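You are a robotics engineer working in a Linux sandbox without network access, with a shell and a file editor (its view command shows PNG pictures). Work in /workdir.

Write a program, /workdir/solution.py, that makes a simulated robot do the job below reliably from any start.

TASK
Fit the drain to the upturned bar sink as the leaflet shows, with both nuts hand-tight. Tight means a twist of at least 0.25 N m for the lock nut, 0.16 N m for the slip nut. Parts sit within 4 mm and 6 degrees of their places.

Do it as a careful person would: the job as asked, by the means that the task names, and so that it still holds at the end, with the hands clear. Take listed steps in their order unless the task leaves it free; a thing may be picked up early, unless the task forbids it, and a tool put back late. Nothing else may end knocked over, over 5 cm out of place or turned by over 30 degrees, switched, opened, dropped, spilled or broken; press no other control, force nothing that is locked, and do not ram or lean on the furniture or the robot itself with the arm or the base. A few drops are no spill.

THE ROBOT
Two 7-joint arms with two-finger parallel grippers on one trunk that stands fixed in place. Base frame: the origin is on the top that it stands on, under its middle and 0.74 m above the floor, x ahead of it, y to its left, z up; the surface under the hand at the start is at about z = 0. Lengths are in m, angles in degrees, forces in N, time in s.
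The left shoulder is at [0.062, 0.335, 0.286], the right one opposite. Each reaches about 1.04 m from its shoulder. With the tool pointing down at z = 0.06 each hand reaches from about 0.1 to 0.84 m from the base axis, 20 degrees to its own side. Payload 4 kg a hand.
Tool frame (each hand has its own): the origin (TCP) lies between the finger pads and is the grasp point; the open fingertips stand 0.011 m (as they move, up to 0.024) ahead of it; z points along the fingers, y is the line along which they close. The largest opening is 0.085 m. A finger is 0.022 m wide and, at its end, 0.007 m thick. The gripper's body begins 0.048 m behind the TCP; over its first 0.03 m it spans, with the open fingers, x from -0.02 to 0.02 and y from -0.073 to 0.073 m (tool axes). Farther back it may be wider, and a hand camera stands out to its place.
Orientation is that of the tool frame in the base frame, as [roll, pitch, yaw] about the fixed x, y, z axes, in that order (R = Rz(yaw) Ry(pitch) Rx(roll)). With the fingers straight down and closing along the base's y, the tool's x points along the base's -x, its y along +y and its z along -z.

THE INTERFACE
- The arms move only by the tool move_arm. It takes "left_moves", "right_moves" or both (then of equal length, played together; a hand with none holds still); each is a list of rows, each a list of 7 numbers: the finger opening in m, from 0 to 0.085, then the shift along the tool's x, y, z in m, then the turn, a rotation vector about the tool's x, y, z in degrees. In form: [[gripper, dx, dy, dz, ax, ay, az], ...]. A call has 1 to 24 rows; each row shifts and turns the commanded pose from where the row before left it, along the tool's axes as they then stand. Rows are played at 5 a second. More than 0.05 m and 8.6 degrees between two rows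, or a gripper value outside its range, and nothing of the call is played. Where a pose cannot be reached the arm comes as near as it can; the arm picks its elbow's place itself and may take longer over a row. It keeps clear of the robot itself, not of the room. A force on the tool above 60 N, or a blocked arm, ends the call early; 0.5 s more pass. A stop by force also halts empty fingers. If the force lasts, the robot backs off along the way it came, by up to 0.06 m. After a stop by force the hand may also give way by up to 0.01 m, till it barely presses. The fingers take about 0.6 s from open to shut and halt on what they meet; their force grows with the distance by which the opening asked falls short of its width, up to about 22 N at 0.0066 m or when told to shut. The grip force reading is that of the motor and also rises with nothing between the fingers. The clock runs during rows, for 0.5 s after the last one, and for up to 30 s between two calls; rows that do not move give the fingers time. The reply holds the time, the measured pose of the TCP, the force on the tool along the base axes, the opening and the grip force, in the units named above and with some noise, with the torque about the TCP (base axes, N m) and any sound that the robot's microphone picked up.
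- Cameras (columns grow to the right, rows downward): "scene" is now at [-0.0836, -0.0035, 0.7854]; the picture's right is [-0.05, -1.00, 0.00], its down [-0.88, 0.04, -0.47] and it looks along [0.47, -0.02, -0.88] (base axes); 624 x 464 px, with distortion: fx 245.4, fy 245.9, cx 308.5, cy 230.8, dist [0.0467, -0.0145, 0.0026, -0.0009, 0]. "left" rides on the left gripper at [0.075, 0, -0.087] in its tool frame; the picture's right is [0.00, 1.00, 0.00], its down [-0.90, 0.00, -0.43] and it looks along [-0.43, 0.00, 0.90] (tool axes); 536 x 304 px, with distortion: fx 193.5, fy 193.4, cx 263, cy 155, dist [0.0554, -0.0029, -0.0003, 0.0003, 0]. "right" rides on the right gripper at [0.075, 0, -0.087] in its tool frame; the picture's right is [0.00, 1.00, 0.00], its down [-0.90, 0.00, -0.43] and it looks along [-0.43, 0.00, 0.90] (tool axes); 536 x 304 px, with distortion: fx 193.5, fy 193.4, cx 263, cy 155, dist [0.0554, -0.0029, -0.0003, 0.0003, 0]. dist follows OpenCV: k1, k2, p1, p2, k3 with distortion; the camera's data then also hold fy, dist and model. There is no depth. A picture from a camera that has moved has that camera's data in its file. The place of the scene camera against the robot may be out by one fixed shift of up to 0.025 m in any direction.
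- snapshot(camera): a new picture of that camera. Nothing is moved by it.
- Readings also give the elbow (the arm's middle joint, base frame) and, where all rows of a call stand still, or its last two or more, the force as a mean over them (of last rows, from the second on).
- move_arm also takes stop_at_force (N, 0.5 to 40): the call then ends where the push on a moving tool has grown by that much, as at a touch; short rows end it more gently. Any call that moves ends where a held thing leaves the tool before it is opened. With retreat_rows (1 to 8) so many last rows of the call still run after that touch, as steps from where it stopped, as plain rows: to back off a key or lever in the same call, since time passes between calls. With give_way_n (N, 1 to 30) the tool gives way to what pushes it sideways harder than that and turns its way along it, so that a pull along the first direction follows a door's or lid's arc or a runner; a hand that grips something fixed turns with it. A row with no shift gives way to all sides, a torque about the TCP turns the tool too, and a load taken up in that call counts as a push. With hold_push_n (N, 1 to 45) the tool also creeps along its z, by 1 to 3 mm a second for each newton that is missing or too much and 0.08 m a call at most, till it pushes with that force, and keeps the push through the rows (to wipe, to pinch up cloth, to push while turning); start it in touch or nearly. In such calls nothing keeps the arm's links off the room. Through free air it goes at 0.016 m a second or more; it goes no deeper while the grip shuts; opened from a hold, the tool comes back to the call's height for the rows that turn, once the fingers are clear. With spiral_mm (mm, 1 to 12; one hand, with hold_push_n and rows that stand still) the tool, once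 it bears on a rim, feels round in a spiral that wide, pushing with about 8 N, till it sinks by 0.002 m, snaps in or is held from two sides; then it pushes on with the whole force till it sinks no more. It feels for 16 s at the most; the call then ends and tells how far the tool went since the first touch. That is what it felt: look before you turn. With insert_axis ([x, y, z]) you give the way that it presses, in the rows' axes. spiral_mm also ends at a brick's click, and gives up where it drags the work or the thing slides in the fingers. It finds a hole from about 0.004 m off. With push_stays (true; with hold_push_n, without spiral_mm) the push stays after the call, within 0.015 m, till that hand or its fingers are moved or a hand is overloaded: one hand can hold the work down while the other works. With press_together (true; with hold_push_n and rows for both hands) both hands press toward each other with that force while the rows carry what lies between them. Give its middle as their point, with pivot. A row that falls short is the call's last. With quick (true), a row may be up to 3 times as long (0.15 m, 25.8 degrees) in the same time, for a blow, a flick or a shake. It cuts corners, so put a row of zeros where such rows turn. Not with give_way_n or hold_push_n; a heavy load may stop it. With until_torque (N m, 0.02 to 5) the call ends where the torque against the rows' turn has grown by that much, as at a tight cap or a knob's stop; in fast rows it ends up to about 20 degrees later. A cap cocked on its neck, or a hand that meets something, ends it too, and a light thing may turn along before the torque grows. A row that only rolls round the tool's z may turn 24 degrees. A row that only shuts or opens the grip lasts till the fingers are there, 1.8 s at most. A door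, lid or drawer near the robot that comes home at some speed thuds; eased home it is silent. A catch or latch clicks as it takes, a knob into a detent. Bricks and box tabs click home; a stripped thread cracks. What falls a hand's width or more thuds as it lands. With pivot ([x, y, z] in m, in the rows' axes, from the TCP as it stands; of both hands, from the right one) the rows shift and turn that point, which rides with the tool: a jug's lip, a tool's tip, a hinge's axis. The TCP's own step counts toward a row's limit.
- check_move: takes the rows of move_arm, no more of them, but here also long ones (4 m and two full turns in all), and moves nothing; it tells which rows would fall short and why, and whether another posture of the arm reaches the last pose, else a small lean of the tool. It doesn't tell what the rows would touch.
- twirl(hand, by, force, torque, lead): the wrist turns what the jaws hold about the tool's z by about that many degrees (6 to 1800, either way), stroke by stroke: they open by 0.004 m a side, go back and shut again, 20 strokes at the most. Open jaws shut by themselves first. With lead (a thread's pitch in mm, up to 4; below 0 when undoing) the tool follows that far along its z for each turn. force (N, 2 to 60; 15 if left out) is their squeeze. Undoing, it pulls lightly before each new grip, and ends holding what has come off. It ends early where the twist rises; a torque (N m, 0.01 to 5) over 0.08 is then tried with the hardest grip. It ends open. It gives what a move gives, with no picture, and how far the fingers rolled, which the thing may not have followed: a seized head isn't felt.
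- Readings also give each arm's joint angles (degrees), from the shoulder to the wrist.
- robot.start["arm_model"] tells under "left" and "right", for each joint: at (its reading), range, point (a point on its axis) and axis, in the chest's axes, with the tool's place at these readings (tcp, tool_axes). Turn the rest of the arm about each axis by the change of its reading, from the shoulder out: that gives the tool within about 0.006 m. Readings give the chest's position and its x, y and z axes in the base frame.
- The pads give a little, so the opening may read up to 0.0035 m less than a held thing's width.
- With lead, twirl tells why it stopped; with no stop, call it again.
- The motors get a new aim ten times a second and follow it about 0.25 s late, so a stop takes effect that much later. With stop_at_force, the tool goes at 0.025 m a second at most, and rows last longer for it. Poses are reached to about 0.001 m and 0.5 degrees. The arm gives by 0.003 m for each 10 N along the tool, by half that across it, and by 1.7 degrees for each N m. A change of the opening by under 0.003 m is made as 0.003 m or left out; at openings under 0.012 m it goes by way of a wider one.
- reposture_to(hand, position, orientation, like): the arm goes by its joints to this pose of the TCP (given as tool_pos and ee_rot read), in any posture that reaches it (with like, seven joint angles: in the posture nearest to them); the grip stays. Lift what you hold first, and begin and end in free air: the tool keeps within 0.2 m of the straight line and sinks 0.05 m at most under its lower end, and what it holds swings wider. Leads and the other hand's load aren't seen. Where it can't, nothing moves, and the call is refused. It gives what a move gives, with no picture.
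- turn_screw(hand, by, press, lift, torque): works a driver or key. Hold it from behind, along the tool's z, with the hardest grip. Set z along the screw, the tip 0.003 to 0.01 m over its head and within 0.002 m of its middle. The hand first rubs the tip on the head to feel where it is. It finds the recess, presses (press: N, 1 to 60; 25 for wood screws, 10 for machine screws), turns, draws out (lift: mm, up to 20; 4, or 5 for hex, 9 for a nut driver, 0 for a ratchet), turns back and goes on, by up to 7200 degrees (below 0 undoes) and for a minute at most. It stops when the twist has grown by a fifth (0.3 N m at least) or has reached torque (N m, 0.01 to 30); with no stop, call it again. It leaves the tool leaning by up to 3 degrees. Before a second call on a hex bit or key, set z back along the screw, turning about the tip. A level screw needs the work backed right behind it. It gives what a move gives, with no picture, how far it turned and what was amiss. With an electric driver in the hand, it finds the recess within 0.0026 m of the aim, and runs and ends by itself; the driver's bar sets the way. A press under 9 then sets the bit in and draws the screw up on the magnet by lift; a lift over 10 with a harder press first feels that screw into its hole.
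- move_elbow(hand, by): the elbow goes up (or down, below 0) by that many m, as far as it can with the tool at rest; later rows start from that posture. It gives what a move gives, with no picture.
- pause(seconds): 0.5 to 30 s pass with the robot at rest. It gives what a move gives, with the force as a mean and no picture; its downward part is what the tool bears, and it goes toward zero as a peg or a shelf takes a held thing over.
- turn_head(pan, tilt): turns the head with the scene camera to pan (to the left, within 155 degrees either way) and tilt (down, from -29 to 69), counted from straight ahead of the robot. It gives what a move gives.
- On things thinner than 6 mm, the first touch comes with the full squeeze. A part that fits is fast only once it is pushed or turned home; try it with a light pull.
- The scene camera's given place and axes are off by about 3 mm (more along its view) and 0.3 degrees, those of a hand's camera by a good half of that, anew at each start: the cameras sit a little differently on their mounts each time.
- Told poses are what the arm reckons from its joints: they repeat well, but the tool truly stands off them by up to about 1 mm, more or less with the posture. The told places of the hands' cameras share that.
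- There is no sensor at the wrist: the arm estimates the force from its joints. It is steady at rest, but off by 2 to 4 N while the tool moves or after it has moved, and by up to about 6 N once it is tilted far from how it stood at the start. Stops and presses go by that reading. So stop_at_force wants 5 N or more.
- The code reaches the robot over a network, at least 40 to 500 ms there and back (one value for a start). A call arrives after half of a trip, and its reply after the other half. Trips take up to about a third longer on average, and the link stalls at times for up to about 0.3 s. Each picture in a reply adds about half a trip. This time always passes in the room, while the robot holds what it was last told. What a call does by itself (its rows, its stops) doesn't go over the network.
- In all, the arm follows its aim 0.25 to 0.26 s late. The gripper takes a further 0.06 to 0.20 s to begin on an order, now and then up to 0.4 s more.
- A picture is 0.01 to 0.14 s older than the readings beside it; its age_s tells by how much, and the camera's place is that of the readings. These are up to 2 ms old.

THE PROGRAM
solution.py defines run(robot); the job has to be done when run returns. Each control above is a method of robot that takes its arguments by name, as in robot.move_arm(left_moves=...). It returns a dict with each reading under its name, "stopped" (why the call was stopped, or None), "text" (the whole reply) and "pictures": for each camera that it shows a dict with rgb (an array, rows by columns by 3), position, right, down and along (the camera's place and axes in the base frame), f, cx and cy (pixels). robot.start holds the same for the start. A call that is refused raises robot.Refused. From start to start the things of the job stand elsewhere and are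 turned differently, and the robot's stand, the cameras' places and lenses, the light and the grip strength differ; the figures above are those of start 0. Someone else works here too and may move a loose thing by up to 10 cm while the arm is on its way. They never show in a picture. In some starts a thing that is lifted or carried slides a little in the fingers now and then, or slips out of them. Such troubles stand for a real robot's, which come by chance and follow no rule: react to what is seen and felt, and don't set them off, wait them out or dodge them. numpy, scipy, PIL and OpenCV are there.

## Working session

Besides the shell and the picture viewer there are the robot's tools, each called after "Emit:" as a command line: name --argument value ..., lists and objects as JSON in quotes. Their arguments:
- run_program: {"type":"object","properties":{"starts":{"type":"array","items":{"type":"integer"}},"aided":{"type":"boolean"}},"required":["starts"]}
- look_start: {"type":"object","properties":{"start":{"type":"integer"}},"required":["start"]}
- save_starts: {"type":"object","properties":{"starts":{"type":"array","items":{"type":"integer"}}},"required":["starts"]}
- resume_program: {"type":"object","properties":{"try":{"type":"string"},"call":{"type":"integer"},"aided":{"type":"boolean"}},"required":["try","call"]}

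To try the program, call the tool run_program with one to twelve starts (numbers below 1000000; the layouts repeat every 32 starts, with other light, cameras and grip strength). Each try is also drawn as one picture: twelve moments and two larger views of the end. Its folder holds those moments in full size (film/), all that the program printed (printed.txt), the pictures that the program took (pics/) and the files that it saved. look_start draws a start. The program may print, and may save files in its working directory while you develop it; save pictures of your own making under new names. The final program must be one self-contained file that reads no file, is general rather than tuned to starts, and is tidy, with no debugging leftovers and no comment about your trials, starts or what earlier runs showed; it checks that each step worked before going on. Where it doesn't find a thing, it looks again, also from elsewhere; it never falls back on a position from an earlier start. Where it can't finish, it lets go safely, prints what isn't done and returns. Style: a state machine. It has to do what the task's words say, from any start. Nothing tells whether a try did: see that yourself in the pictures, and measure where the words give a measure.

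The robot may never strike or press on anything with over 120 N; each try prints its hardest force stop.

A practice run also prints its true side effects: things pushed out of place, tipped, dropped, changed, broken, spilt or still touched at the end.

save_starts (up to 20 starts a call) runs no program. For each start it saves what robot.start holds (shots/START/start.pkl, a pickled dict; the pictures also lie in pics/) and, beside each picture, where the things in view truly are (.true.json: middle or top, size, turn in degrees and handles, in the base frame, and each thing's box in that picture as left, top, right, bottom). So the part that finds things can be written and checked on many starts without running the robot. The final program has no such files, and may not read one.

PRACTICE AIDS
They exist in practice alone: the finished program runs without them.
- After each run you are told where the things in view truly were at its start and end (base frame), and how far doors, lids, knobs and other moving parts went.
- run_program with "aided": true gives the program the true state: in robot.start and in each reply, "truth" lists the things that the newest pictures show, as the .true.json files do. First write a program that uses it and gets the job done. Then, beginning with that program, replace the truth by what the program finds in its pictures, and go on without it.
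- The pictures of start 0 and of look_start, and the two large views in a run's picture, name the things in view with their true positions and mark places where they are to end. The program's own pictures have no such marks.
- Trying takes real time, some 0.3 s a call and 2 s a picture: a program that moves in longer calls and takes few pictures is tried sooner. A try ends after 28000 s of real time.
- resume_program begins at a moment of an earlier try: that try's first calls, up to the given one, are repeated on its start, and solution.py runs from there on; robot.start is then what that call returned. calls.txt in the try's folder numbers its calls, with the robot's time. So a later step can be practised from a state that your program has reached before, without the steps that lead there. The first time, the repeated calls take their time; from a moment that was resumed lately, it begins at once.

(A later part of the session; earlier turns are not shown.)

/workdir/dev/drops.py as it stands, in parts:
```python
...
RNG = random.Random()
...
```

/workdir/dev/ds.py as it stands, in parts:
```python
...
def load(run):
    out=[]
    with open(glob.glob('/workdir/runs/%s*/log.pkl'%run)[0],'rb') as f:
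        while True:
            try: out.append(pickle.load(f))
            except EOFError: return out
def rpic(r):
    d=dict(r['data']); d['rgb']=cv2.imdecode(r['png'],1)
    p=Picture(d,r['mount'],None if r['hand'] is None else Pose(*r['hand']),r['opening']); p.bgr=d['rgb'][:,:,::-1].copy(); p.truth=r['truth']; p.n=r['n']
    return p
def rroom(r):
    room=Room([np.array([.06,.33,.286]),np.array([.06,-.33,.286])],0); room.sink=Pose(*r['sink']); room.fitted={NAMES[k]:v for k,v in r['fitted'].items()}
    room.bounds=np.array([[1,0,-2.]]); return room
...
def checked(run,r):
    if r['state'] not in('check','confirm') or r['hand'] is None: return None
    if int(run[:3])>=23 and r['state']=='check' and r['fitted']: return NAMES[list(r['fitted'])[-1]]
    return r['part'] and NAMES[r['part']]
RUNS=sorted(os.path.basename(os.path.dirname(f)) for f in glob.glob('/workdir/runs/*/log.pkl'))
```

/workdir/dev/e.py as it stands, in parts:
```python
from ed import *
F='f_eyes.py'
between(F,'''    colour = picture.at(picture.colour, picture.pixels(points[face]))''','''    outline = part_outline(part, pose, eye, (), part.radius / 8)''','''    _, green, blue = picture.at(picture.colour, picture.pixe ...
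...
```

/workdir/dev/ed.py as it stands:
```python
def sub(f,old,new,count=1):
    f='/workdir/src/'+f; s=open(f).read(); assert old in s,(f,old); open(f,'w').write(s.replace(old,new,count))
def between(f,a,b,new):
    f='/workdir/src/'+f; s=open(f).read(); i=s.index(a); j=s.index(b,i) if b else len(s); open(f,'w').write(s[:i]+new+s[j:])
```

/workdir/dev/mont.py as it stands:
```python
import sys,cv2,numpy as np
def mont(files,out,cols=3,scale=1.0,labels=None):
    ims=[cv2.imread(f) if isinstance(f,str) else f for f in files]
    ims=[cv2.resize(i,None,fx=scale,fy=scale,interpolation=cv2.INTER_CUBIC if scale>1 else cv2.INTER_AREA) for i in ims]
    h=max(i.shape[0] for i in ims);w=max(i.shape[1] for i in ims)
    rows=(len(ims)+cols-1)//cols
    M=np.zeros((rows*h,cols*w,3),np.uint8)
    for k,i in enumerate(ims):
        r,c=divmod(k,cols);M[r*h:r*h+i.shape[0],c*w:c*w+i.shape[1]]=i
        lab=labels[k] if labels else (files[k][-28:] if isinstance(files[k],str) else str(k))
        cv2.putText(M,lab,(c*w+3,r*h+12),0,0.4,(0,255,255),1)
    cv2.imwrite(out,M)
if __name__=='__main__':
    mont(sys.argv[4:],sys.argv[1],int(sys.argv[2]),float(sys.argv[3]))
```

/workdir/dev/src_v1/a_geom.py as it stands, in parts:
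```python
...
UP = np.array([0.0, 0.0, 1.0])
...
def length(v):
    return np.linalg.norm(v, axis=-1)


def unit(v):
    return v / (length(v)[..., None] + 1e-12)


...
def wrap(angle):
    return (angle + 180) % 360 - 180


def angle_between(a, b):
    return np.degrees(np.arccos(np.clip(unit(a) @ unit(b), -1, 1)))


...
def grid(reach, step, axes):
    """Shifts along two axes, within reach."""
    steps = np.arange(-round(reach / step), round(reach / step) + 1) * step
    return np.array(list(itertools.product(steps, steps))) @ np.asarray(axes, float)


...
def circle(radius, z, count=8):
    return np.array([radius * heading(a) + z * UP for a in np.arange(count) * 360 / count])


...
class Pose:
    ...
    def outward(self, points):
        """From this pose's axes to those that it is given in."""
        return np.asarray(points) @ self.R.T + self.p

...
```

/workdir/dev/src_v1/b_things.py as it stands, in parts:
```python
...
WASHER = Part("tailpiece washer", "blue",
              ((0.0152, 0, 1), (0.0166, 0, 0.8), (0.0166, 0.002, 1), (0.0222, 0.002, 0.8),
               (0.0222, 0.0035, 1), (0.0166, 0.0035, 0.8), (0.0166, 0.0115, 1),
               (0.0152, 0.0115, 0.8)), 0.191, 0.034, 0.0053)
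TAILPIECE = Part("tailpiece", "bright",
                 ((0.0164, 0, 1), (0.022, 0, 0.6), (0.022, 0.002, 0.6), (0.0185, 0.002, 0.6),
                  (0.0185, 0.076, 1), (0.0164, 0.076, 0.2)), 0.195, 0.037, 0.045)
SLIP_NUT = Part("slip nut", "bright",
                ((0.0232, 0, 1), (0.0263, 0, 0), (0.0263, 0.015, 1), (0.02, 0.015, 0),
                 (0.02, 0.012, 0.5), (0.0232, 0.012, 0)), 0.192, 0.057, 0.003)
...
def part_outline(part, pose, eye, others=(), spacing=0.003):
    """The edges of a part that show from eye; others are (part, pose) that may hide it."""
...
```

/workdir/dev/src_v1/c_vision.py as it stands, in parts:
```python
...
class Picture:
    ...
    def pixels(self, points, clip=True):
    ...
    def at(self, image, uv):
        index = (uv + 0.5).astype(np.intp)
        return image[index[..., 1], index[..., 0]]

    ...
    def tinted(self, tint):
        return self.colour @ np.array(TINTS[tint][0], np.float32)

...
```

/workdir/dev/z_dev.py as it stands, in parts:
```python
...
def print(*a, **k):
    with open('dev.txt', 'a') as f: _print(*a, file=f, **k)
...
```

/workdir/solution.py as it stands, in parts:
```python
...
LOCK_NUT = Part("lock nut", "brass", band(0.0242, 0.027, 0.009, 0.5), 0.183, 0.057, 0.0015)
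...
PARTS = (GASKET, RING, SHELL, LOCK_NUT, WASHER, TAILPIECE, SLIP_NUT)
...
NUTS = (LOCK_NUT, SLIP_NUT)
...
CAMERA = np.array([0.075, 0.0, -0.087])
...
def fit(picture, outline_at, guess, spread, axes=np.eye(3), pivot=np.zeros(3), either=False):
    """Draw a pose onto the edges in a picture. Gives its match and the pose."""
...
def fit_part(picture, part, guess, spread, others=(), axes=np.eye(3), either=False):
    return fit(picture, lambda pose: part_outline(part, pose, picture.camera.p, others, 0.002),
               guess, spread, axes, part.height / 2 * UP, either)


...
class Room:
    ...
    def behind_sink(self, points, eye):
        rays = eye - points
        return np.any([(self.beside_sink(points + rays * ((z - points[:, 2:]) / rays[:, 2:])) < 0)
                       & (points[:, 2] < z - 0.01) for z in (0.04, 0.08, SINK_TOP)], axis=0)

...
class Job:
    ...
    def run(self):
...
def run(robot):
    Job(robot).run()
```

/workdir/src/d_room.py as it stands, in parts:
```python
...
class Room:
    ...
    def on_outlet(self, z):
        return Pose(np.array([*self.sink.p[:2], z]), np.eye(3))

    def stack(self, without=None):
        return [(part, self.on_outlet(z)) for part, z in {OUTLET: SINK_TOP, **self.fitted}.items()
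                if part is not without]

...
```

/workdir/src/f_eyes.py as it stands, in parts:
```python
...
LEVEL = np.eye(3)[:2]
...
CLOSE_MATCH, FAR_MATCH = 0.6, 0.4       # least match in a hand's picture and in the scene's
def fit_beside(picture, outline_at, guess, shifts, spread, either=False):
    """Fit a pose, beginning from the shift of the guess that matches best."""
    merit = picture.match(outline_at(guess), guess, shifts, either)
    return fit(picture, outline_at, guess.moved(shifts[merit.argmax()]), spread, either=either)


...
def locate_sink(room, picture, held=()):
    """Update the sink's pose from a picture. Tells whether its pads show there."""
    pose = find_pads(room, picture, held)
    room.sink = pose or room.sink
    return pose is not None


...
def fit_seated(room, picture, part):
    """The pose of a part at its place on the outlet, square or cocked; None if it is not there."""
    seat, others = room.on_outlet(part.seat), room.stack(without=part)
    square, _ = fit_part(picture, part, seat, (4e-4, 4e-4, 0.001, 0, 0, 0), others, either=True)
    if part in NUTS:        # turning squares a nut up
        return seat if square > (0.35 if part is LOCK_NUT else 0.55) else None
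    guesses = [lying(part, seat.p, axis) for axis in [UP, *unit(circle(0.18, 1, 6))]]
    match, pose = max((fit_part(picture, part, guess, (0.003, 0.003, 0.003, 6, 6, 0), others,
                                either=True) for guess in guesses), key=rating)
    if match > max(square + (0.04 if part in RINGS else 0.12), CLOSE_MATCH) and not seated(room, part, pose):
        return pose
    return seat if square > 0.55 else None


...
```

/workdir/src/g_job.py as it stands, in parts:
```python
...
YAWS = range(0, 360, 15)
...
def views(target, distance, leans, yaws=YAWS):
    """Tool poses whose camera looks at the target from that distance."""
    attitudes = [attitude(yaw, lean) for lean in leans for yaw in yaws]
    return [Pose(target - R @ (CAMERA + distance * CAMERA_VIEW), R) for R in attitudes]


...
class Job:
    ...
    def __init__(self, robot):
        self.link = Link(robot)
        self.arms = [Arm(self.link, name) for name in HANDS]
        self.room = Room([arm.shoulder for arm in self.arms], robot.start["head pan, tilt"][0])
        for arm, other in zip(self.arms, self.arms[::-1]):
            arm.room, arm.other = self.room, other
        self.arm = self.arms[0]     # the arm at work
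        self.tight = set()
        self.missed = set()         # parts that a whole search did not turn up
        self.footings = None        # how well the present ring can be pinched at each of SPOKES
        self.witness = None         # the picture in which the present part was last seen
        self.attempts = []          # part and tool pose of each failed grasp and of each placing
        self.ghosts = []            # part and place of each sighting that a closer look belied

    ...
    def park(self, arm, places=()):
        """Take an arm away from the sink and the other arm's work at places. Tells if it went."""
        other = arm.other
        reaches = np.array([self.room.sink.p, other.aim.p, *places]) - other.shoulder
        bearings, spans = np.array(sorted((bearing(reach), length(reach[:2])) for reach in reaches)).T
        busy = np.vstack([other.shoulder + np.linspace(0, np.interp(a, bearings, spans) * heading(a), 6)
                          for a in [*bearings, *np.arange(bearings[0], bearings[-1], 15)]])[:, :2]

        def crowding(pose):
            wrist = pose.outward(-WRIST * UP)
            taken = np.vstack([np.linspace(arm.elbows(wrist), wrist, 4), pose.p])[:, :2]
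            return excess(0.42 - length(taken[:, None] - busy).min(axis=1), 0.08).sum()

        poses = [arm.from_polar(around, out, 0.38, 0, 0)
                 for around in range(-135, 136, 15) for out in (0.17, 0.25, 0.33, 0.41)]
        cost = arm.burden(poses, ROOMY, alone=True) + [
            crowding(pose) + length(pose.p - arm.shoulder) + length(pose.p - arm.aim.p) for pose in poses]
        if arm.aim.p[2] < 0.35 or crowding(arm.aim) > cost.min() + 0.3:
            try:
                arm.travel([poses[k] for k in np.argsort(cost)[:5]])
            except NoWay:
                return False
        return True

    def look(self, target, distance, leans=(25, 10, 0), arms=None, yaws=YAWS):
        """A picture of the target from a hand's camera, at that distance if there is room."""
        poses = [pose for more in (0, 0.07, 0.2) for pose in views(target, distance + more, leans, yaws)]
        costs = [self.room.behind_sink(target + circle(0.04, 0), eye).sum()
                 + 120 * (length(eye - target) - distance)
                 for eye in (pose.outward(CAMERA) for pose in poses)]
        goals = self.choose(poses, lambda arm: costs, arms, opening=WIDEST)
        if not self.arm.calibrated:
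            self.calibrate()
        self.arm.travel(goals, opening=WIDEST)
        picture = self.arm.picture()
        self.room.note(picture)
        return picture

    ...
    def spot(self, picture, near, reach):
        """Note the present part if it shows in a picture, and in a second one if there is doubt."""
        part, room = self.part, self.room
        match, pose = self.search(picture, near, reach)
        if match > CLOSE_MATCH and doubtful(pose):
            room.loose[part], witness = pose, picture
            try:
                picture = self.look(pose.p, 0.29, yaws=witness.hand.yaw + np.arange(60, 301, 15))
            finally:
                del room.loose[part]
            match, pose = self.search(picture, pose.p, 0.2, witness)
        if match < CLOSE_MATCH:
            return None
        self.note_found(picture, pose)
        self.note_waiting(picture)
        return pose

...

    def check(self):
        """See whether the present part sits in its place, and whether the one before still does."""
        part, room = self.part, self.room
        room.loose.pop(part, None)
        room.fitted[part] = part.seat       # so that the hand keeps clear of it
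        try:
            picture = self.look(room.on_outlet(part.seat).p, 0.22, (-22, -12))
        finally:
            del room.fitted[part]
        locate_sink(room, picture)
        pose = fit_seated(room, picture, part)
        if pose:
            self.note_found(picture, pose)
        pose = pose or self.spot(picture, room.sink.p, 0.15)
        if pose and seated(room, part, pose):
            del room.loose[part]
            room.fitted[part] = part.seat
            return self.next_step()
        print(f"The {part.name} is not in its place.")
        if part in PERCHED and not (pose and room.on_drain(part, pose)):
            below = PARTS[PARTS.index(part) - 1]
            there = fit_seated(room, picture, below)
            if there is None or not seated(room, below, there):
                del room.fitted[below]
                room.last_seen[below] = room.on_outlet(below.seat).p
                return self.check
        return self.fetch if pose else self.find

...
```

View /tmp/a.png

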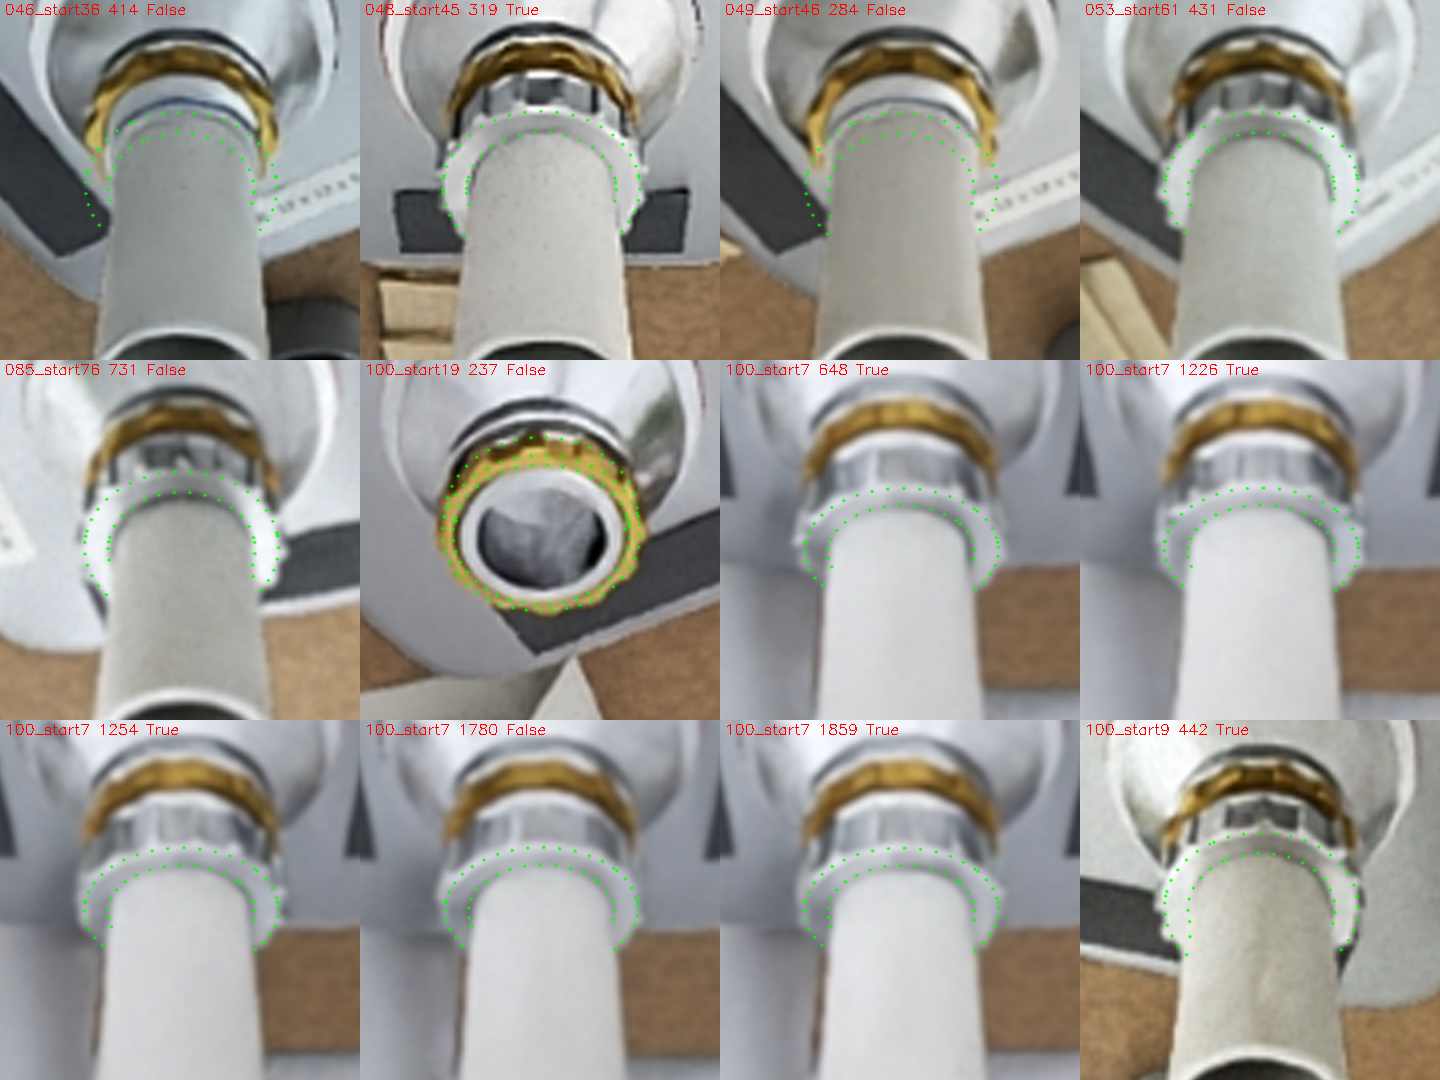

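```bash
cd /workdir/dev && cat > seat4.py <<'E'
from ds import *
from multiprocessing import Pool
def one(run):
    out=[]
    try: L=load(run)
    except Exception: return out
    for r in L:
        if r['state']!='check' or r['hand'] is None or not r['truth'] or r['sink'] is None: continue
        part=checked(run,r)
        if part not in (TAILPIECE,SLIP_NUT): continue
        tp=r['truth'].get('tailpiece')
        if not tp or abs(tp['centre'][2]-0.233)>0.003 or tp['tilt']>5: continue
        t=r['truth'].get('slip nut')
        room=rroom(r); room.fitted.pop(SLIP_NUT,None); room.fitted[TAILPIECE]=TAILPIECE.seat; p=rpic(r)
        if angle_between(p.camera.R[:,2],-UP)<30 or not locate_sink(room,p): continue
        there=bool(t) and length(np.array(t['centre'])[:2]-room.sink.p[:2])<0.008 and abs(t['centre'][2]-0.199)<0.004 and t['tilt']<6
        ms=[]
        for q in (SLIP_NUT,WASHER):
            others=room.stack(without=q); seat=room.on_outlet(q.seat)
            for G in (grid(0.0016,0.0005,LEVEL),grid(0.0024,0.0008,LEVEL)):
                ms.append(fit_beside(p,lambda pose:part_outline(q,pose,p.camera.p,others,0.002),seat,G,(4e-4,4e-4,0.001,0,0,0),True)[0])
        pts=room.on_outlet(0.1937).p+circle(0.0222,0,48); pts=pts[(pts-room.sink.p)[:,:2]@unit((p.camera.p-room.sink.p)[:2])>0.008]
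        line=pts[:,None]+np.arange(-0.003,0.0031,0.0005)[:,None]*UP
        ms.append(np.median(p.at(p.tinted('blue'),p.pixels(line)).max(axis=1)))
        out.append((run,r['n'],there,ms))
    return out
if __name__=='__main__':
    runs=[r for r in RUNS if int(r[:3])>=30]
    with Pool(os.cpu_count()) as P: R=sum(P.map(one,runs,1),[])
    pickle.dump(R,open('/tmp/seat4.pkl','wb'))
    for there in (True,False):
        A=np.array([r[3] for r in R if r[2]==there]); print(there,len(A))
        for k in range(5): s=np.sort(A[:,k]); print('   ',k,np.round(s[:6],2),np.round(np.median(s),2),np.round(s[-6:],2))
E
time python3 seat4.py
```

```text
True 101
    0 [0.63 0.64 0.64 0.65 0.68 0.69] 0.83 [0.88 0.89 0.89 0.9  0.91 0.91]
    1 [0.62 0.63 0.67 0.69 0.69 0.7 ] 0.83 [0.88 0.89 0.9  0.9  0.9  0.91]
    2 [0. 0. 0. 0. 0. 0.] 0.0 [0.   0.   0.   0.   0.01 0.54]
    3 [0. 0. 0. 0. 0. 0.] 0.0 [0.   0.   0.   0.   0.01 0.51]
    4 [-0.26 -0.23 -0.23 -0.22 -0.22 -0.22] -0.15 [-0.1  -0.09 -0.09 -0.06 -0.05  0.23]
False 109
    0 [0.13 0.16 0.16 0.22 0.22 0.22] 0.35 [0.47 0.48 0.49 0.49 0.52 0.53]
    1 [0.14 0.19 0.2  0.26 0.26 0.26] 0.37 [0.46 0.46 0.47 0.47 0.47 0.53]
    2 [0. 0. 0. 0. 0. 0.] 0.0 [0.2  0.23 0.26 0.27 0.34 0.74]
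    3 [0. 0. 0. 0. 0. 0.] 0.0 [0.22 0.23 0.27 0.29 0.36 0.85]
    4 [-0.25 -0.24 -0.23 -0.22 -0.22 -0.22] -0.11 [0.04 0.05 0.05 0.08 0.11 0.34]
real	0m18.186s
user	0m31.720s
sys	0m1.745s
```

```bash
cd /workdir/dev && python3 - <<'E'
from ed import *
sub('f_eyes.py','''    square, _ = fit_part(picture, part, seat, (4e-4, 4e-4, 0.001, 0, 0, 0), others, either=True)
    if part in NUTS:        # turning squares a nut up
        return seat if square > (0.35 if part is LOCK_NUT else 0.55) else None
''','''    square, _ = fit_beside(picture, lambda pose: part_outline(part, pose, picture.camera.p, others, 0.002),
                           seat, grid(0.0016, 0.0005, LEVEL) if part in NUTS else np.zeros((1, 3)),
                           (4e-4, 4e-4, 0.001, 0, 0, 0), either=True)
    if part in NUTS:        # turning squares a nut up
        return seat if square > (0.35 if part is LOCK_NUT else CLOSE_MATCH) else None
''')
sub('g_job.py','''    def look(self, target, distance, leans=(25, 10, 0), arms=None, yaws=YAWS):
        """A picture of the target from a hand's camera, at that distance if there is room."""
        poses = [pose for more in (0, 0.07, 0.2) for pose in views(target, distance + more, leans, yaws)]
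        costs = [self.room.behind_sink(target + circle(0.04, 0), eye).sum()
                 + 120 * (length(eye - target) - distance)
                 for eye in (pose.outward(CAMERA) for pose in poses)]
''','''    def look(self, target, distance, leans=(25, 10, 0), arms=None, unlike=None):
        """A picture of the target from a hand's camera, at that distance if there is room.

        It is taken from another side than the picture given as unlike."""
        poses = [pose for more in (0, 0.07, 0.2) for pose in views(target, distance + more, leans)]
        costs = np.array([self.room.behind_sink(target + circle(0.04, 0), eye).sum()
                          + 120 * (length(eye - target) - distance)
                          for eye in (pose.outward(CAMERA) for pose in poses)])
        if unlike:
            costs += [60 * (abs(wrap(pose.yaw - unlike.hand.yaw)) < 55) for pose in poses]
''')
sub('g_job.py','''picture = self.look(pose.p, 0.29, yaws=witness.hand.yaw + np.arange(60, 301, 15))''','''picture = self.look(pose.p, 0.29, unlike=witness)''')
sub('g_job.py','''    def check(self):
        """See whether the present part sits in its place, and whether the one before still does."""
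        part, room = self.part, self.room
        room.loose.pop(part, None)
        room.fitted[part] = part.seat       # so that the hand keeps clear of it
        try:
            picture = self.look(room.on_outlet(part.seat).p, 0.22, (-22, -12))
        finally:
            del room.fitted[part]
        locate_sink(room, picture)
        pose = fit_seated(room, picture, part)
        if pose:
''','''    def inspect(self):
        """A picture of the present part's place from a new side, and the part's pose if it is there."""
        part, room = self.part, self.room
        room.fitted[part] = part.seat       # so that the hand keeps clear of it
        try:
            picture = self.look(room.on_outlet(part.seat).p, 0.22, (-22, -12),
                                unlike=self.inspections.get(part))
        finally:
            del room.fitted[part]
        self.inspections[part] = picture
        locate_sink(room, picture)
        return picture, fit_seated(room, picture, part)

    def check(self):
        """See whether the present part sits in its place, and whether the one before still does."""
        part, room = self.part, self.room
        room.loose.pop(part, None)
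        picture, pose = self.inspect()
        if pose is None:
            picture, pose = self.inspect()
        if pose:
''')
sub('g_job.py','''        self.attempts = [] ''','''        self.inspections = {}       # part: the last picture of its place on the outlet
        self.attempts = [] ''')
sub('g_job.py','''                 for around in range(-135, 136, 15) for out in (0.17, 0.25, 0.33, 0.41)]
''','''                 for around in range(-135, 136, 15) for out in (0.17, 0.25, 0.33, 0.41)]
        poses = [pose for pose in poses if length(pose.p[:2]) > 0.3]        # the head's pole swings round
''')
E
grep -n "yaws" ../src/g_job.py; grep -n "def grid" -A6 ../src/a_geom.py; ../dev/build.sh final; awk 'length>110' ../solution.py; cat drops.py x25.py; cat plan.py | head -40
```

```text
24:def views(target, distance, leans, yaws=YAWS):
26:    attitudes = [attitude(yaw, lean) for lean in leans for yaw in yaws]
70:    yaws, leans, grip = YAWS, LEANS, part.grip
79:        yaws, leans, grip = bearing(pose.axis) + np.array([0, 180]), range(-50, 61, 10), -0.012
81:    poses = [jaw_pose(base, yaw, lean, span(part, pose), grip, rise) for yaw in yaws for lean in leans]
69:def grid(reach, step, axes):
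70-    """Shifts along two axes, within reach."""
71-    steps = np.arange(-round(reach / step), round(reach / step) + 1) * step
72-    return np.array(list(itertools.product(steps, steps))) @ np.asarray(axes, float)
73-
74-
75-def attitude(yaw, lean=0.0):
2162 solution.py
import random
RNG = random.Random()
_c2 = Link.call
def dropcall(self, control, **a):
    job = DEV['job']; arm = job.arm if job else None
    key = arm and arm.name + '_moves'
    if control == 'move_arm' and arm.load and DEV['state'] == 'carry' and DROPS.get(arm.load.name, 0) > 0 and key in a and 'stop_at_force' not in a:
        rows = a[key]
        if RNG.random() < len(rows) / 16 or length((arm.pose.p - job.room.sink.p)[:2]) < 0.07:
            k = RNG.randrange(len(rows)); DROPS[arm.load.name] -= 1
            rows = [list(r) for r in rows[:k + 2]]
            for r in rows[k:]: r[0] = min(arm.opening + 0.008, WIDEST)
            _c2(self, control, **{key: rows})
            print('   ## DROP', arm.load.name, 'from', np.round(arm.pose.p, 3)); arm.aim = arm.pose
            return _c2(self, control, **{key: [[0.0] * 7]})
    return _c2(self, control, **a)
Link.call = dropcall
def skip_to(job, part):
    for p in PARTS[:PARTS.index(part)]:
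        job.room.fitted[p] = TIGHT_SEAT.get(p, p.seat); job.tight.add(p); job.room.loose.pop(p, None); job.room.lifted.add(p)
DROPS = {}
def dev_main(job):
    RNG.seed(int(abs(job.link.readings['right_tool_pos'][0]) * 1e4))
    for part in RNG.sample(PARTS[:4], 1) + RNG.sample(PARTS[4:], 2): DROPS[part.name] = 1
    job.run()
from fake import *
import copy
def follow(self,poses,*a,**k):
    for pose in poses:
        tw=self.polar(pose)[3]; q=self.joints; w=self.sense*q[6]; q[6]=self.sense*(w+wrap(tw-w)); self.link.readings[self.name+'_joint angles']=q.tolist()
    pose=poses[-1]; rd=self.link.readings; rd[self.name+'_tool_pos']=pose.p.tolist(); rd[self.name+'_ee_rot']=Rotation.from_matrix(pose.R).as_euler('xyz',degrees=True).tolist()
    self.aim=pose; rd[self.name+'_elbow']=self.elbows(pose.outward(-WRIST*UP)).tolist()
Arm.follow=follow; Arm.can_follow=lambda s,p:True; Arm.straighten=lambda s:None
def trial(job,part,place):
    room=job.room; pose=Pose(place,np.eye(3)); room.loose[part]=pose; stage='look'
    try:
        poses=[p for more in (0,.07,.2) for p in views(place,0.29+more,(25,10,0))]
        costs=[room.behind_sink(place+circle(0.04,0),eye).sum()+120*(length(eye-place)-0.29) for eye in (p.outward(CAMERA) for p in poses)]
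        goals=job.choose(poses,lambda arm:costs,None,opening=WIDEST); job.arm.travel(goals,opening=WIDEST)
        stage='grasps'; opening=min(part.width+0.022,WIDEST)
        for k in range(6):
            goals=[backed(g,STANDOFF) for g in job.grasps(opening)]; arm=job.arm
            job.attempts.append((part,backed(goals[0],-STANDOFF)))
            try: goal=arm.travel(goals,opening=WIDEST); break
            except NoWay:
                if k==5: stage='way in'; raise
        arm.go([backed(goal,-STANDOFF)]); job.link.readings[arm.name+'_opening']=part.width; arm.grasp(part,pose); del room.loose[part]; arm.withdraw()
        stage='carry'
        if awkward(part,arm.slant): raise NoWay('awkward')
        job.carry(); return 'ok' if k==0 else 'ok later'
    except NoWay as e:
        if stage!='carry': return stage
        try: job.put_on_clearing(); return 'aside '+str(e)[:12]
        except NoWay: return 'STUCK '+str(e)[:12]
if __name__=='__main__':
    rng=np.random.default_rng(int(sys.argv[2])); N=int(sys.argv[1])
    for run in sys.argv[3:]:
        L=load(run); upto=[r['n'] for r in L if r['part']=='lock shell'][0]
        base,T=replay(run,upto); st=pickle.load(open('/workdir/shots/%d/start.pkl'%(int(run[9:])%32),'rb')); base.room.pan=st['head pan, tilt'][0]
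        T0=truth(int(run[9:])); base.link.readings={k:v for k,v in base.link.readings.items() if k!='pictures'}; base.link.robot=None
        for p in PARTS[2:]:
            t=T0.get(p.name) or T0.get('flanged '+p.name) or T.get(p.name)
            if t: base.room.loose[p]=Pose(np.array([*t['centre'][:2],0.]),np.eye(3))
        base.arms[0].room=base.arms[1].room=base.room
        for a,s in zip(base.arms,(1,-1)): setarm(base,a.name,a.shoulder*[1,1,0]+[0.2,0.2*s,0.38],45*s,0,[0]*7)
```

```bash
cd /workdir/dev && python3 - <<'E'
from ed import *
sub('f_eyes.py','''    seat, others = room.on_outlet(part.seat), room.stack(without=part)
    square, _ = fit_beside(picture, lambda pose: part_outline(part, pose, picture.camera.p, others, 0.002),
                           seat, grid(0.0016, 0.0005, LEVEL) if part in NUTS else np.zeros((1, 3)),
                           (4e-4, 4e-4, 0.001, 0, 0, 0), either=True)
    if part in NUTS:        # turning squares a nut up
        return seat if square > (0.35 if part is LOCK_NUT else CLOSE_MATCH) else None
''','''    def outline_at(pose):
        return part_outline(part, pose, picture.camera.p, others, 0.002)

    seat, others, play = room.on_outlet(part.seat), room.stack(without=part), (4e-4, 4e-4, 0.001, 0, 0, 0)
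    if part in NUTS:        # turning squares a nut up
        match, _ = fit_beside(picture, outline_at, seat, grid(0.0015, 0.0005, LEVEL), play, either=True)
        return seat if match > (0.35 if part is LOCK_NUT else CLOSE_MATCH) else None
    square, _ = fit(picture, outline_at, seat, play, either=True)
''')
E
cat > x27.py <<'E'
DROPS = {}
def dev_main(job):
    RNG.seed(int(abs(job.link.readings['right_tool_pos'][0]) * 1e4) + 7)
    for part in RNG.sample(PARTS[:6], 2) + [SLIP_NUT]: DROPS[part.name] = 1
    job.run()
E
cd .. && dev/build.sh final && awk 'length>110' solution.py; cp solution.py dev/final_v2.py; dev/build.sh dev dev/drops.py dev/x27.py
```

```text
2164 solution.py
2315 solution.py
```

Emit:
run_program --starts '[7,2,12,14,21,25,28,31]' --aided true

```text
start 7: the program ran to its end; ended at 1049 s after 559 calls; force stops 0; side effects: none; picture: runs/102_start7/film.png
truly, at the start (base frame, m): rubber gasket middle [0.611, -0.431, 0.02], turned 137.0 degrees; friction ring middle [0.511, -0.339, 0.019], turned 137.0 degrees; lock shell middle [0.302, 0.1, 0.021], turned 107.0 degrees; tailpiece washer middle [-0.087, 0.061, 0.006], turned -74.0 degrees; flanged tailpiece middle [0.078, -0.126, 0.038], turned 55.0 degrees; lock nut middle [0.003, 0.108, 0.005], turned -31.0 degrees; slip nut middle [0.131, -0.016, 0.008], turned 176.0 degrees; bar sink middle [0.29, -0.233, 0.097], turned 135.0 degrees
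truly, at the end (base frame, m): rubber gasket middle [0.292, -0.235, 0.129], turned 134.0 degrees; lock shell middle [0.291, -0.236, 0.153], turned 105.0 degrees; tailpiece washer middle [0.291, -0.236, 0.196], turned -77.0 degrees; flanged tailpiece middle [0.291, -0.236, 0.233], turned 119.0 degrees; lock nut middle [0.291, -0.236, 0.178], turned -48.0 degrees; slip nut middle [0.291, -0.236, 0.193], turned -99.0 degrees; drain leaflet middle [0.477, -0.627, 0.133], turned 127.0 degrees
The rubber gasket is not in its place.
Setback: the lock nut slipped out of the jaws.
Setback: the tailpiece washer slipped out of the jaws.
Setback: the slip nut slipped out of the jaws.
The drain is fitted and both nuts are tight.

start 2: the program ran to its end; ended at 1362 s after 779 calls; force stops 0; side effects: none; picture: runs/102_start2/film.png
truly, at the start (base frame, m): rubber gasket middle [0.258, 0.357, 0.02], turned -86.0 degrees; friction ring middle [0.268, 0.221, 0.019], turned -86.0 degrees; lock shell middle [0.049, -0.149, 0.021], turned 179.0 degrees; tailpiece washer middle [0.466, -0.374, 0.006], turned -70.0 degrees; flanged tailpiece middle [0.278, -0.488, 0.038], turned 59.0 degrees; lock nut middle [0.446, -0.503, 0.005], turned 171.0 degrees; slip nut middle [0.281, -0.26, 0.008], turned 101.0 degrees; bar sink middle [0.36, -0.03, 0.097], turned -90.0 degrees; sink clip carton middle [0.68, -0.51, 0.04], turned -97.0 degrees
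truly, at the end (base frame, m): rubber gasket middle [0.36, -0.029, 0.129], turned -69.0 degrees; friction ring middle [0.36, -0.03, 0.131], turned -51.0 degrees; lock shell middle [0.359, -0.029, 0.153], turned 176.0 degrees; flanged tailpiece middle [0.359, -0.029, 0.233], turned 59.0 degrees; lock nut middle [0.359, -0.029, 0.178], turned 144.0 degrees; slip nut middle [0.359, -0.029, 0.193], turned 147.0 degrees; seal rest middle [0.266, 0.293, 0.009], turned -83.0 degrees; drain leaflet middle [0.583, 0.368, 0.133], turned -86.0 degrees
Setback: the rubber gasket slipped out of the jaws.
Setback: the jaws did not close on the rubber gasket.
Setback: the jaws did not close on the rubber gasket.
Setback: the jaws did not close on the friction ring.
Setback: the jaws did not close on the friction ring.
Setback: the jaws did not close on the friction ring.
Setback: the lock nut slipped out of the jaws.
Setback: the slip nut slipped out of the jaws.
Setback: the left hand has no way to where it is needed.
Setback: the left hand has no way to where it is needed.
The drain is fitted and both nuts are tight.

start 12: the program ran to its end; ended at 3940 s after 1410 calls; force stops 0; side effects: none; picture: runs/102_start12/film.png
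truly, at the start (base frame, m): rubber gasket middle [0.197, 0.367, 0.02], turned -71.0 degrees; friction ring middle [0.242, 0.239, 0.019], turned -71.0 degrees; lock shell middle [0.321, -0.311, 0.021], turned 180.0 degrees; tailpiece washer middle [0.277, -0.428, 0.006], turned -65.0 degrees; flanged tailpiece middle [0.409, -0.435, 0.038], turned -175.0 degrees; lock nut middle [0.195, -0.313, 0.005], turned -111.0 degrees; slip nut middle [0.267, -0.544, 0.008], turned 149.0 degrees; bar sink middle [0.36, -0.03, 0.097], turned -90.0 degrees; sink clip carton middle [0.68, -0.51, 0.04], turned -97.0 degrees
truly, at the end (base frame, m): rubber gasket middle [0.373, -0.012, 0.129], turned 143.0 degrees; friction ring middle [0.374, -0.012, 0.131], turned 143.0 degrees; lock shell middle [0.374, -0.012, 0.153], turned 40.0 degrees; tailpiece washer middle [0.277, -0.428, 0.006], turned -65.0 degrees; flanged tailpiece middle [0.409, -0.435, 0.038], turned -175.0 degrees; lock nut middle [0.374, -0.012, 0.178], turned 86.0 degrees; slip nut middle [0.267, -0.544, 0.008], turned 149.0 degrees; seal rest middle [0.22, 0.303, 0.009], turned -71.0 degrees; drain leaflet middle [0.606, 0.364, 0.133], turned -74.0 degrees
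Setback: the lock nut does not come tight.
Setback: the lock nut does not come tight.
Setback: the lock nut does not come tight.
Setback: the lock nut does not come tight.
Setback: the lock nut does not come tight.
Setback: the lock nut does not come tight.
Setback: the lock nut does not come tight.
Setback: the lock nut does not come tight.
Setback: the lock nut does not come tight.
Setback: the lock nut does not come tight.
Not done: the lock nut is not fitted.
Not done: the tailpiece washer is not fitted.
Not done: the tailpiece is not fitted.
Not done: the slip nut is not fitted.

start 14: the program ran to its end; ended at 1246 s after 610 calls; force stops 0; side effects: none; picture: runs/102_start14/film.png
truly, at the start (base frame, m): rubber gasket middle [0.225, 0.339, 0.02], turned -67.0 degrees; friction ring middle [0.277, 0.214, 0.019], turned -67.0 degrees; lock shell middle [0.213, -0.272, 0.021], turned -112.0 degrees; tailpiece washer middle [0.276, -0.463, 0.006], turned -122.0 degrees; flanged tailpiece middle [0.484, -0.246, 0.038], turned 12.0 degrees; lock nut middle [0.626, -0.195, 0.005], turned -141.0 degrees; slip nut middle [0.446, -0.446, 0.008], turned 72.0 degrees; bar sink middle [0.36, -0.03, 0.097], turned -90.0 degrees; drain leaflet middle [0.646, 0.269, 0.133], turned -95.0 degrees
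truly, at the end (base frame, m): rubber gasket middle [0.364, -0.03, 0.129], turned -83.0 degrees; friction ring middle [0.364, -0.029, 0.131], turned -69.0 degrees; lock shell middle [0.363, -0.029, 0.153], turned -129.0 degrees; flanged tailpiece middle [0.363, -0.029, 0.233], turned 5.0 degrees; lock nut middle [0.363, -0.029, 0.178], turned -148.0 degrees; slip nut middle [0.363, -0.029, 0.193], turned 98.0 degrees; seal rest middle [0.251, 0.277, 0.009], turned -67.0 degrees
Setback: the friction ring slipped out of the jaws.
The friction ring is not in its place.
The friction ring is not in its place.
The lock shell does not go on as it is held.
Setback: the tailpiece slipped out of the jaws.
Setback: the slip nut slipped out of the jaws.
The drain is fitted and both nuts are tight.

start 21: the program ran to its end; ended at 2568 s after 1209 calls; force stops 0; side effects: drain slip nut on the floor; picture: runs/102_start21/film.png
truly, at the start (base frame, m): rubber gasket middle [0.227, 0.36, 0.02], turned -105.0 degrees; friction ring middle [0.192, 0.228, 0.019], turned -105.0 degrees; lock shell middle [0.201, -0.279, 0.021], turned -86.0 degrees; tailpiece washer middle [0.569, -0.429, 0.006], turned 125.0 degrees; flanged tailpiece middle [0.503, -0.349, 0.038], turned -39.0 degrees; lock nut middle [0.533, -0.248, 0.005], turned -97.0 degrees; slip nut middle [0.332, -0.292, 0.008], turned 15.0 degrees; bar sink middle [0.36, -0.03, 0.097], turned -90.0 degrees; drain leaflet middle [0.475, 0.346, 0.133], turned -90.0 degrees
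truly, at the end (base frame, m): rubber gasket middle [0.36, -0.031, 0.129], turned -99.0 degrees; friction ring middle [0.36, -0.031, 0.131], turned -102.0 degrees; lock shell middle [0.36, -0.03, 0.153], turned -89.0 degrees; tailpiece washer middle [0.36, -0.029, 0.196], turned 125.0 degrees; flanged tailpiece middle [0.36, -0.029, 0.233], turned -32.0 degrees; lock nut middle [0.36, -0.03, 0.178], turned -85.0 degrees; drain leaflet middle [0.474, 0.344, 0.133], turned -90.0 degrees; seal rest middle [0.21, 0.294, 0.009], turned -105.0 degrees
Setback: the rubber gasket slipped out of the jaws.
Setback: the tailpiece slipped out of the jaws.
Setback: the slip nut slipped out of the jaws.
The slip nut is not in its place.
Setback: the left arm was stopped: the arm fell short.
Setback: the left arm was stopped: the arm fell short.
The slip nut is not in its place.
The slip nut is nowhere to be seen.
The slip nut is not in its place.
The slip nut is nowhere to be seen.
Not done: the slip nut is not fitted.

start 25: the program ran to its end; ended at 6825 s after 2179 calls; force stops 0; side effects: none; picture: runs/102_start25/film.png
truly, at the start (base frame, m): rubber gasket middle [0.229, 0.337, 0.02], turned -83.0 degrees; friction ring middle [0.245, 0.202, 0.019], turned -83.0 degrees; lock shell middle [0.209, -0.298, 0.021], turned -13.0 degrees; tailpiece washer middle [0.268, -0.428, 0.006], turned 67.0 degrees; flanged tailpiece middle [0.486, -0.306, 0.038], turned -5.0 degrees; lock nut middle [0.396, -0.281, 0.005], turned -117.0 degrees; slip nut middle [0.361, -0.413, 0.008], turned 152.0 degrees; bar sink middle [0.36, -0.03, 0.097], turned -90.0 degrees; sink clip carton middle [0.68, -0.51, 0.04], turned -97.0 degrees
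truly, at the end (base frame, m): rubber gasket middle [0.358, -0.032, 0.129], turned -89.0 degrees; friction ring middle [0.358, -0.032, 0.131], turned -77.0 degrees; lock shell middle [0.357, -0.032, 0.153], turned -15.0 degrees; tailpiece washer middle [0.357, -0.033, 0.196], turned 72.0 degrees; lock nut middle [0.357, -0.032, 0.178], turned -173.0 degrees; slip nut middle [0.361, -0.413, 0.008], turned 152.0 degrees; seal rest middle [0.236, 0.269, 0.009], turned -83.0 degrees
Setback: the lock nut slipped out of the jaws.
Setback: the nut could not be turned: the grip shut on nothing.
The lock nut is not in its place.
Setback: the tailpiece slipped out of the jaws.
The tailpiece is not in its place.
Setback: the fingers met something on the way to the tailpiece.
Setback: neither hand can get to where it is needed.
Not done: the tailpiece is not fitted.
Not done: the slip nut is not fitted.

start 28: the program ran to its end; ended at 1094 s after 619 calls; force stops 0; side effects: none; picture: runs/102_start28/film.png
truly, at the start (base frame, m): rubber gasket middle [0.332, 0.371, 0.02], turned -112.0 degrees; friction ring middle [0.281, 0.244, 0.019], turned -112.0 degrees; lock shell middle [0.233, -0.372, 0.021], turned -74.0 degrees; tailpiece washer middle [0.449, -0.248, 0.006], turned -120.0 degrees; flanged tailpiece middle [0.473, -0.337, 0.038], turned 36.0 degrees; lock nut middle [0.298, -0.521, 0.005], turned 21.0 degrees; slip nut middle [0.41, -0.465, 0.008], turned 84.0 degrees; bar sink middle [0.36, -0.03, 0.097], turned -90.0 degrees; sink clip carton middle [0.68, -0.51, 0.04], turned -97.0 degrees
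truly, at the end (base frame, m): rubber gasket middle [0.358, -0.029, 0.129], turned 67.0 degrees; friction ring middle [0.358, -0.028, 0.131], turned -162.0 degrees; lock shell middle [0.359, -0.028, 0.153], turned -81.0 degrees; flanged tailpiece middle [0.359, -0.029, 0.233], turned 34.0 degrees; lock nut middle [0.359, -0.028, 0.178], turned 1.0 degrees; slip nut middle [0.359, -0.028, 0.193], turned 84.0 degrees; drain leaflet middle [0.53, 0.369, 0.133], turned -91.0 degrees; seal rest middle [0.306, 0.307, 0.009], turned -112.0 degrees
Setback: the rubber gasket slipped out of the jaws.
Setback: the rubber gasket slipped out of the jaws.
Setback: the friction ring slipped out of the jaws.
Setback: the lock nut slipped out of the jaws.
Setback: the slip nut slipped out of the jaws.
The slip nut is not in its place.
The slip nut is not in its place.
The drain is fitted and both nuts are tight.

start 31: the program ran to its end; ended at 2222 s after 832 calls; force stops 0; side effects: drain shell on the floor; picture: runs/102_start31/film.png
truly, at the start (base frame, m): rubber gasket middle [0.652, 0.43, 0.02], turned -118.0 degrees; friction ring middle [0.589, 0.309, 0.019], turned -118.0 degrees; lock shell middle [0.082, 0.118, 0.021], turned -141.0 degrees; tailpiece washer middle [0.228, -0.004, 0.006], turned 153.0 degrees; flanged tailpiece middle [0.154, -0.227, 0.038], turned 142.0 degrees; lock nut middle [0.355, -0.147, 0.005], turned -172.0 degrees; slip nut middle [0.256, -0.22, 0.008], turned -36.0 degrees; bar sink middle [0.375, 0.149, 0.097], turned -135.0 degrees
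truly, at the end (base frame, m): rubber gasket middle [0.374, 0.149, 0.129], turned -134.0 degrees; friction ring middle [0.375, 0.149, 0.131], turned -121.0 degrees; lock shell middle [0.195, 0.842, -0.704], turned -82.0 degrees; tailpiece washer middle [0.228, -0.004, 0.006], turned 153.0 degrees; flanged tailpiece middle [0.154, -0.227, 0.038], turned 142.0 degrees; lock nut middle [0.355, -0.147, 0.005], turned -172.0 degrees; slip nut middle [0.256, -0.22, 0.008], turned -36.0 degrees; sink clip carton middle [0.262, -0.417, 0.04], turned -142.0 degrees
Setback: the lock shell slipped out of the jaws.
Setback: the right arm was stopped: the arm fell short.
The lock shell is nowhere to be seen.
The lock shell is not in its place.
The lock shell is nowhere to be seen.
Not done: the lock shell is not fitted.
Not done: the lock nut is not fitted.
Not done: the tailpiece washer is not fitted.
Not done: the tailpiece is not fitted.
Not done: the slip nut is not fitted.
```

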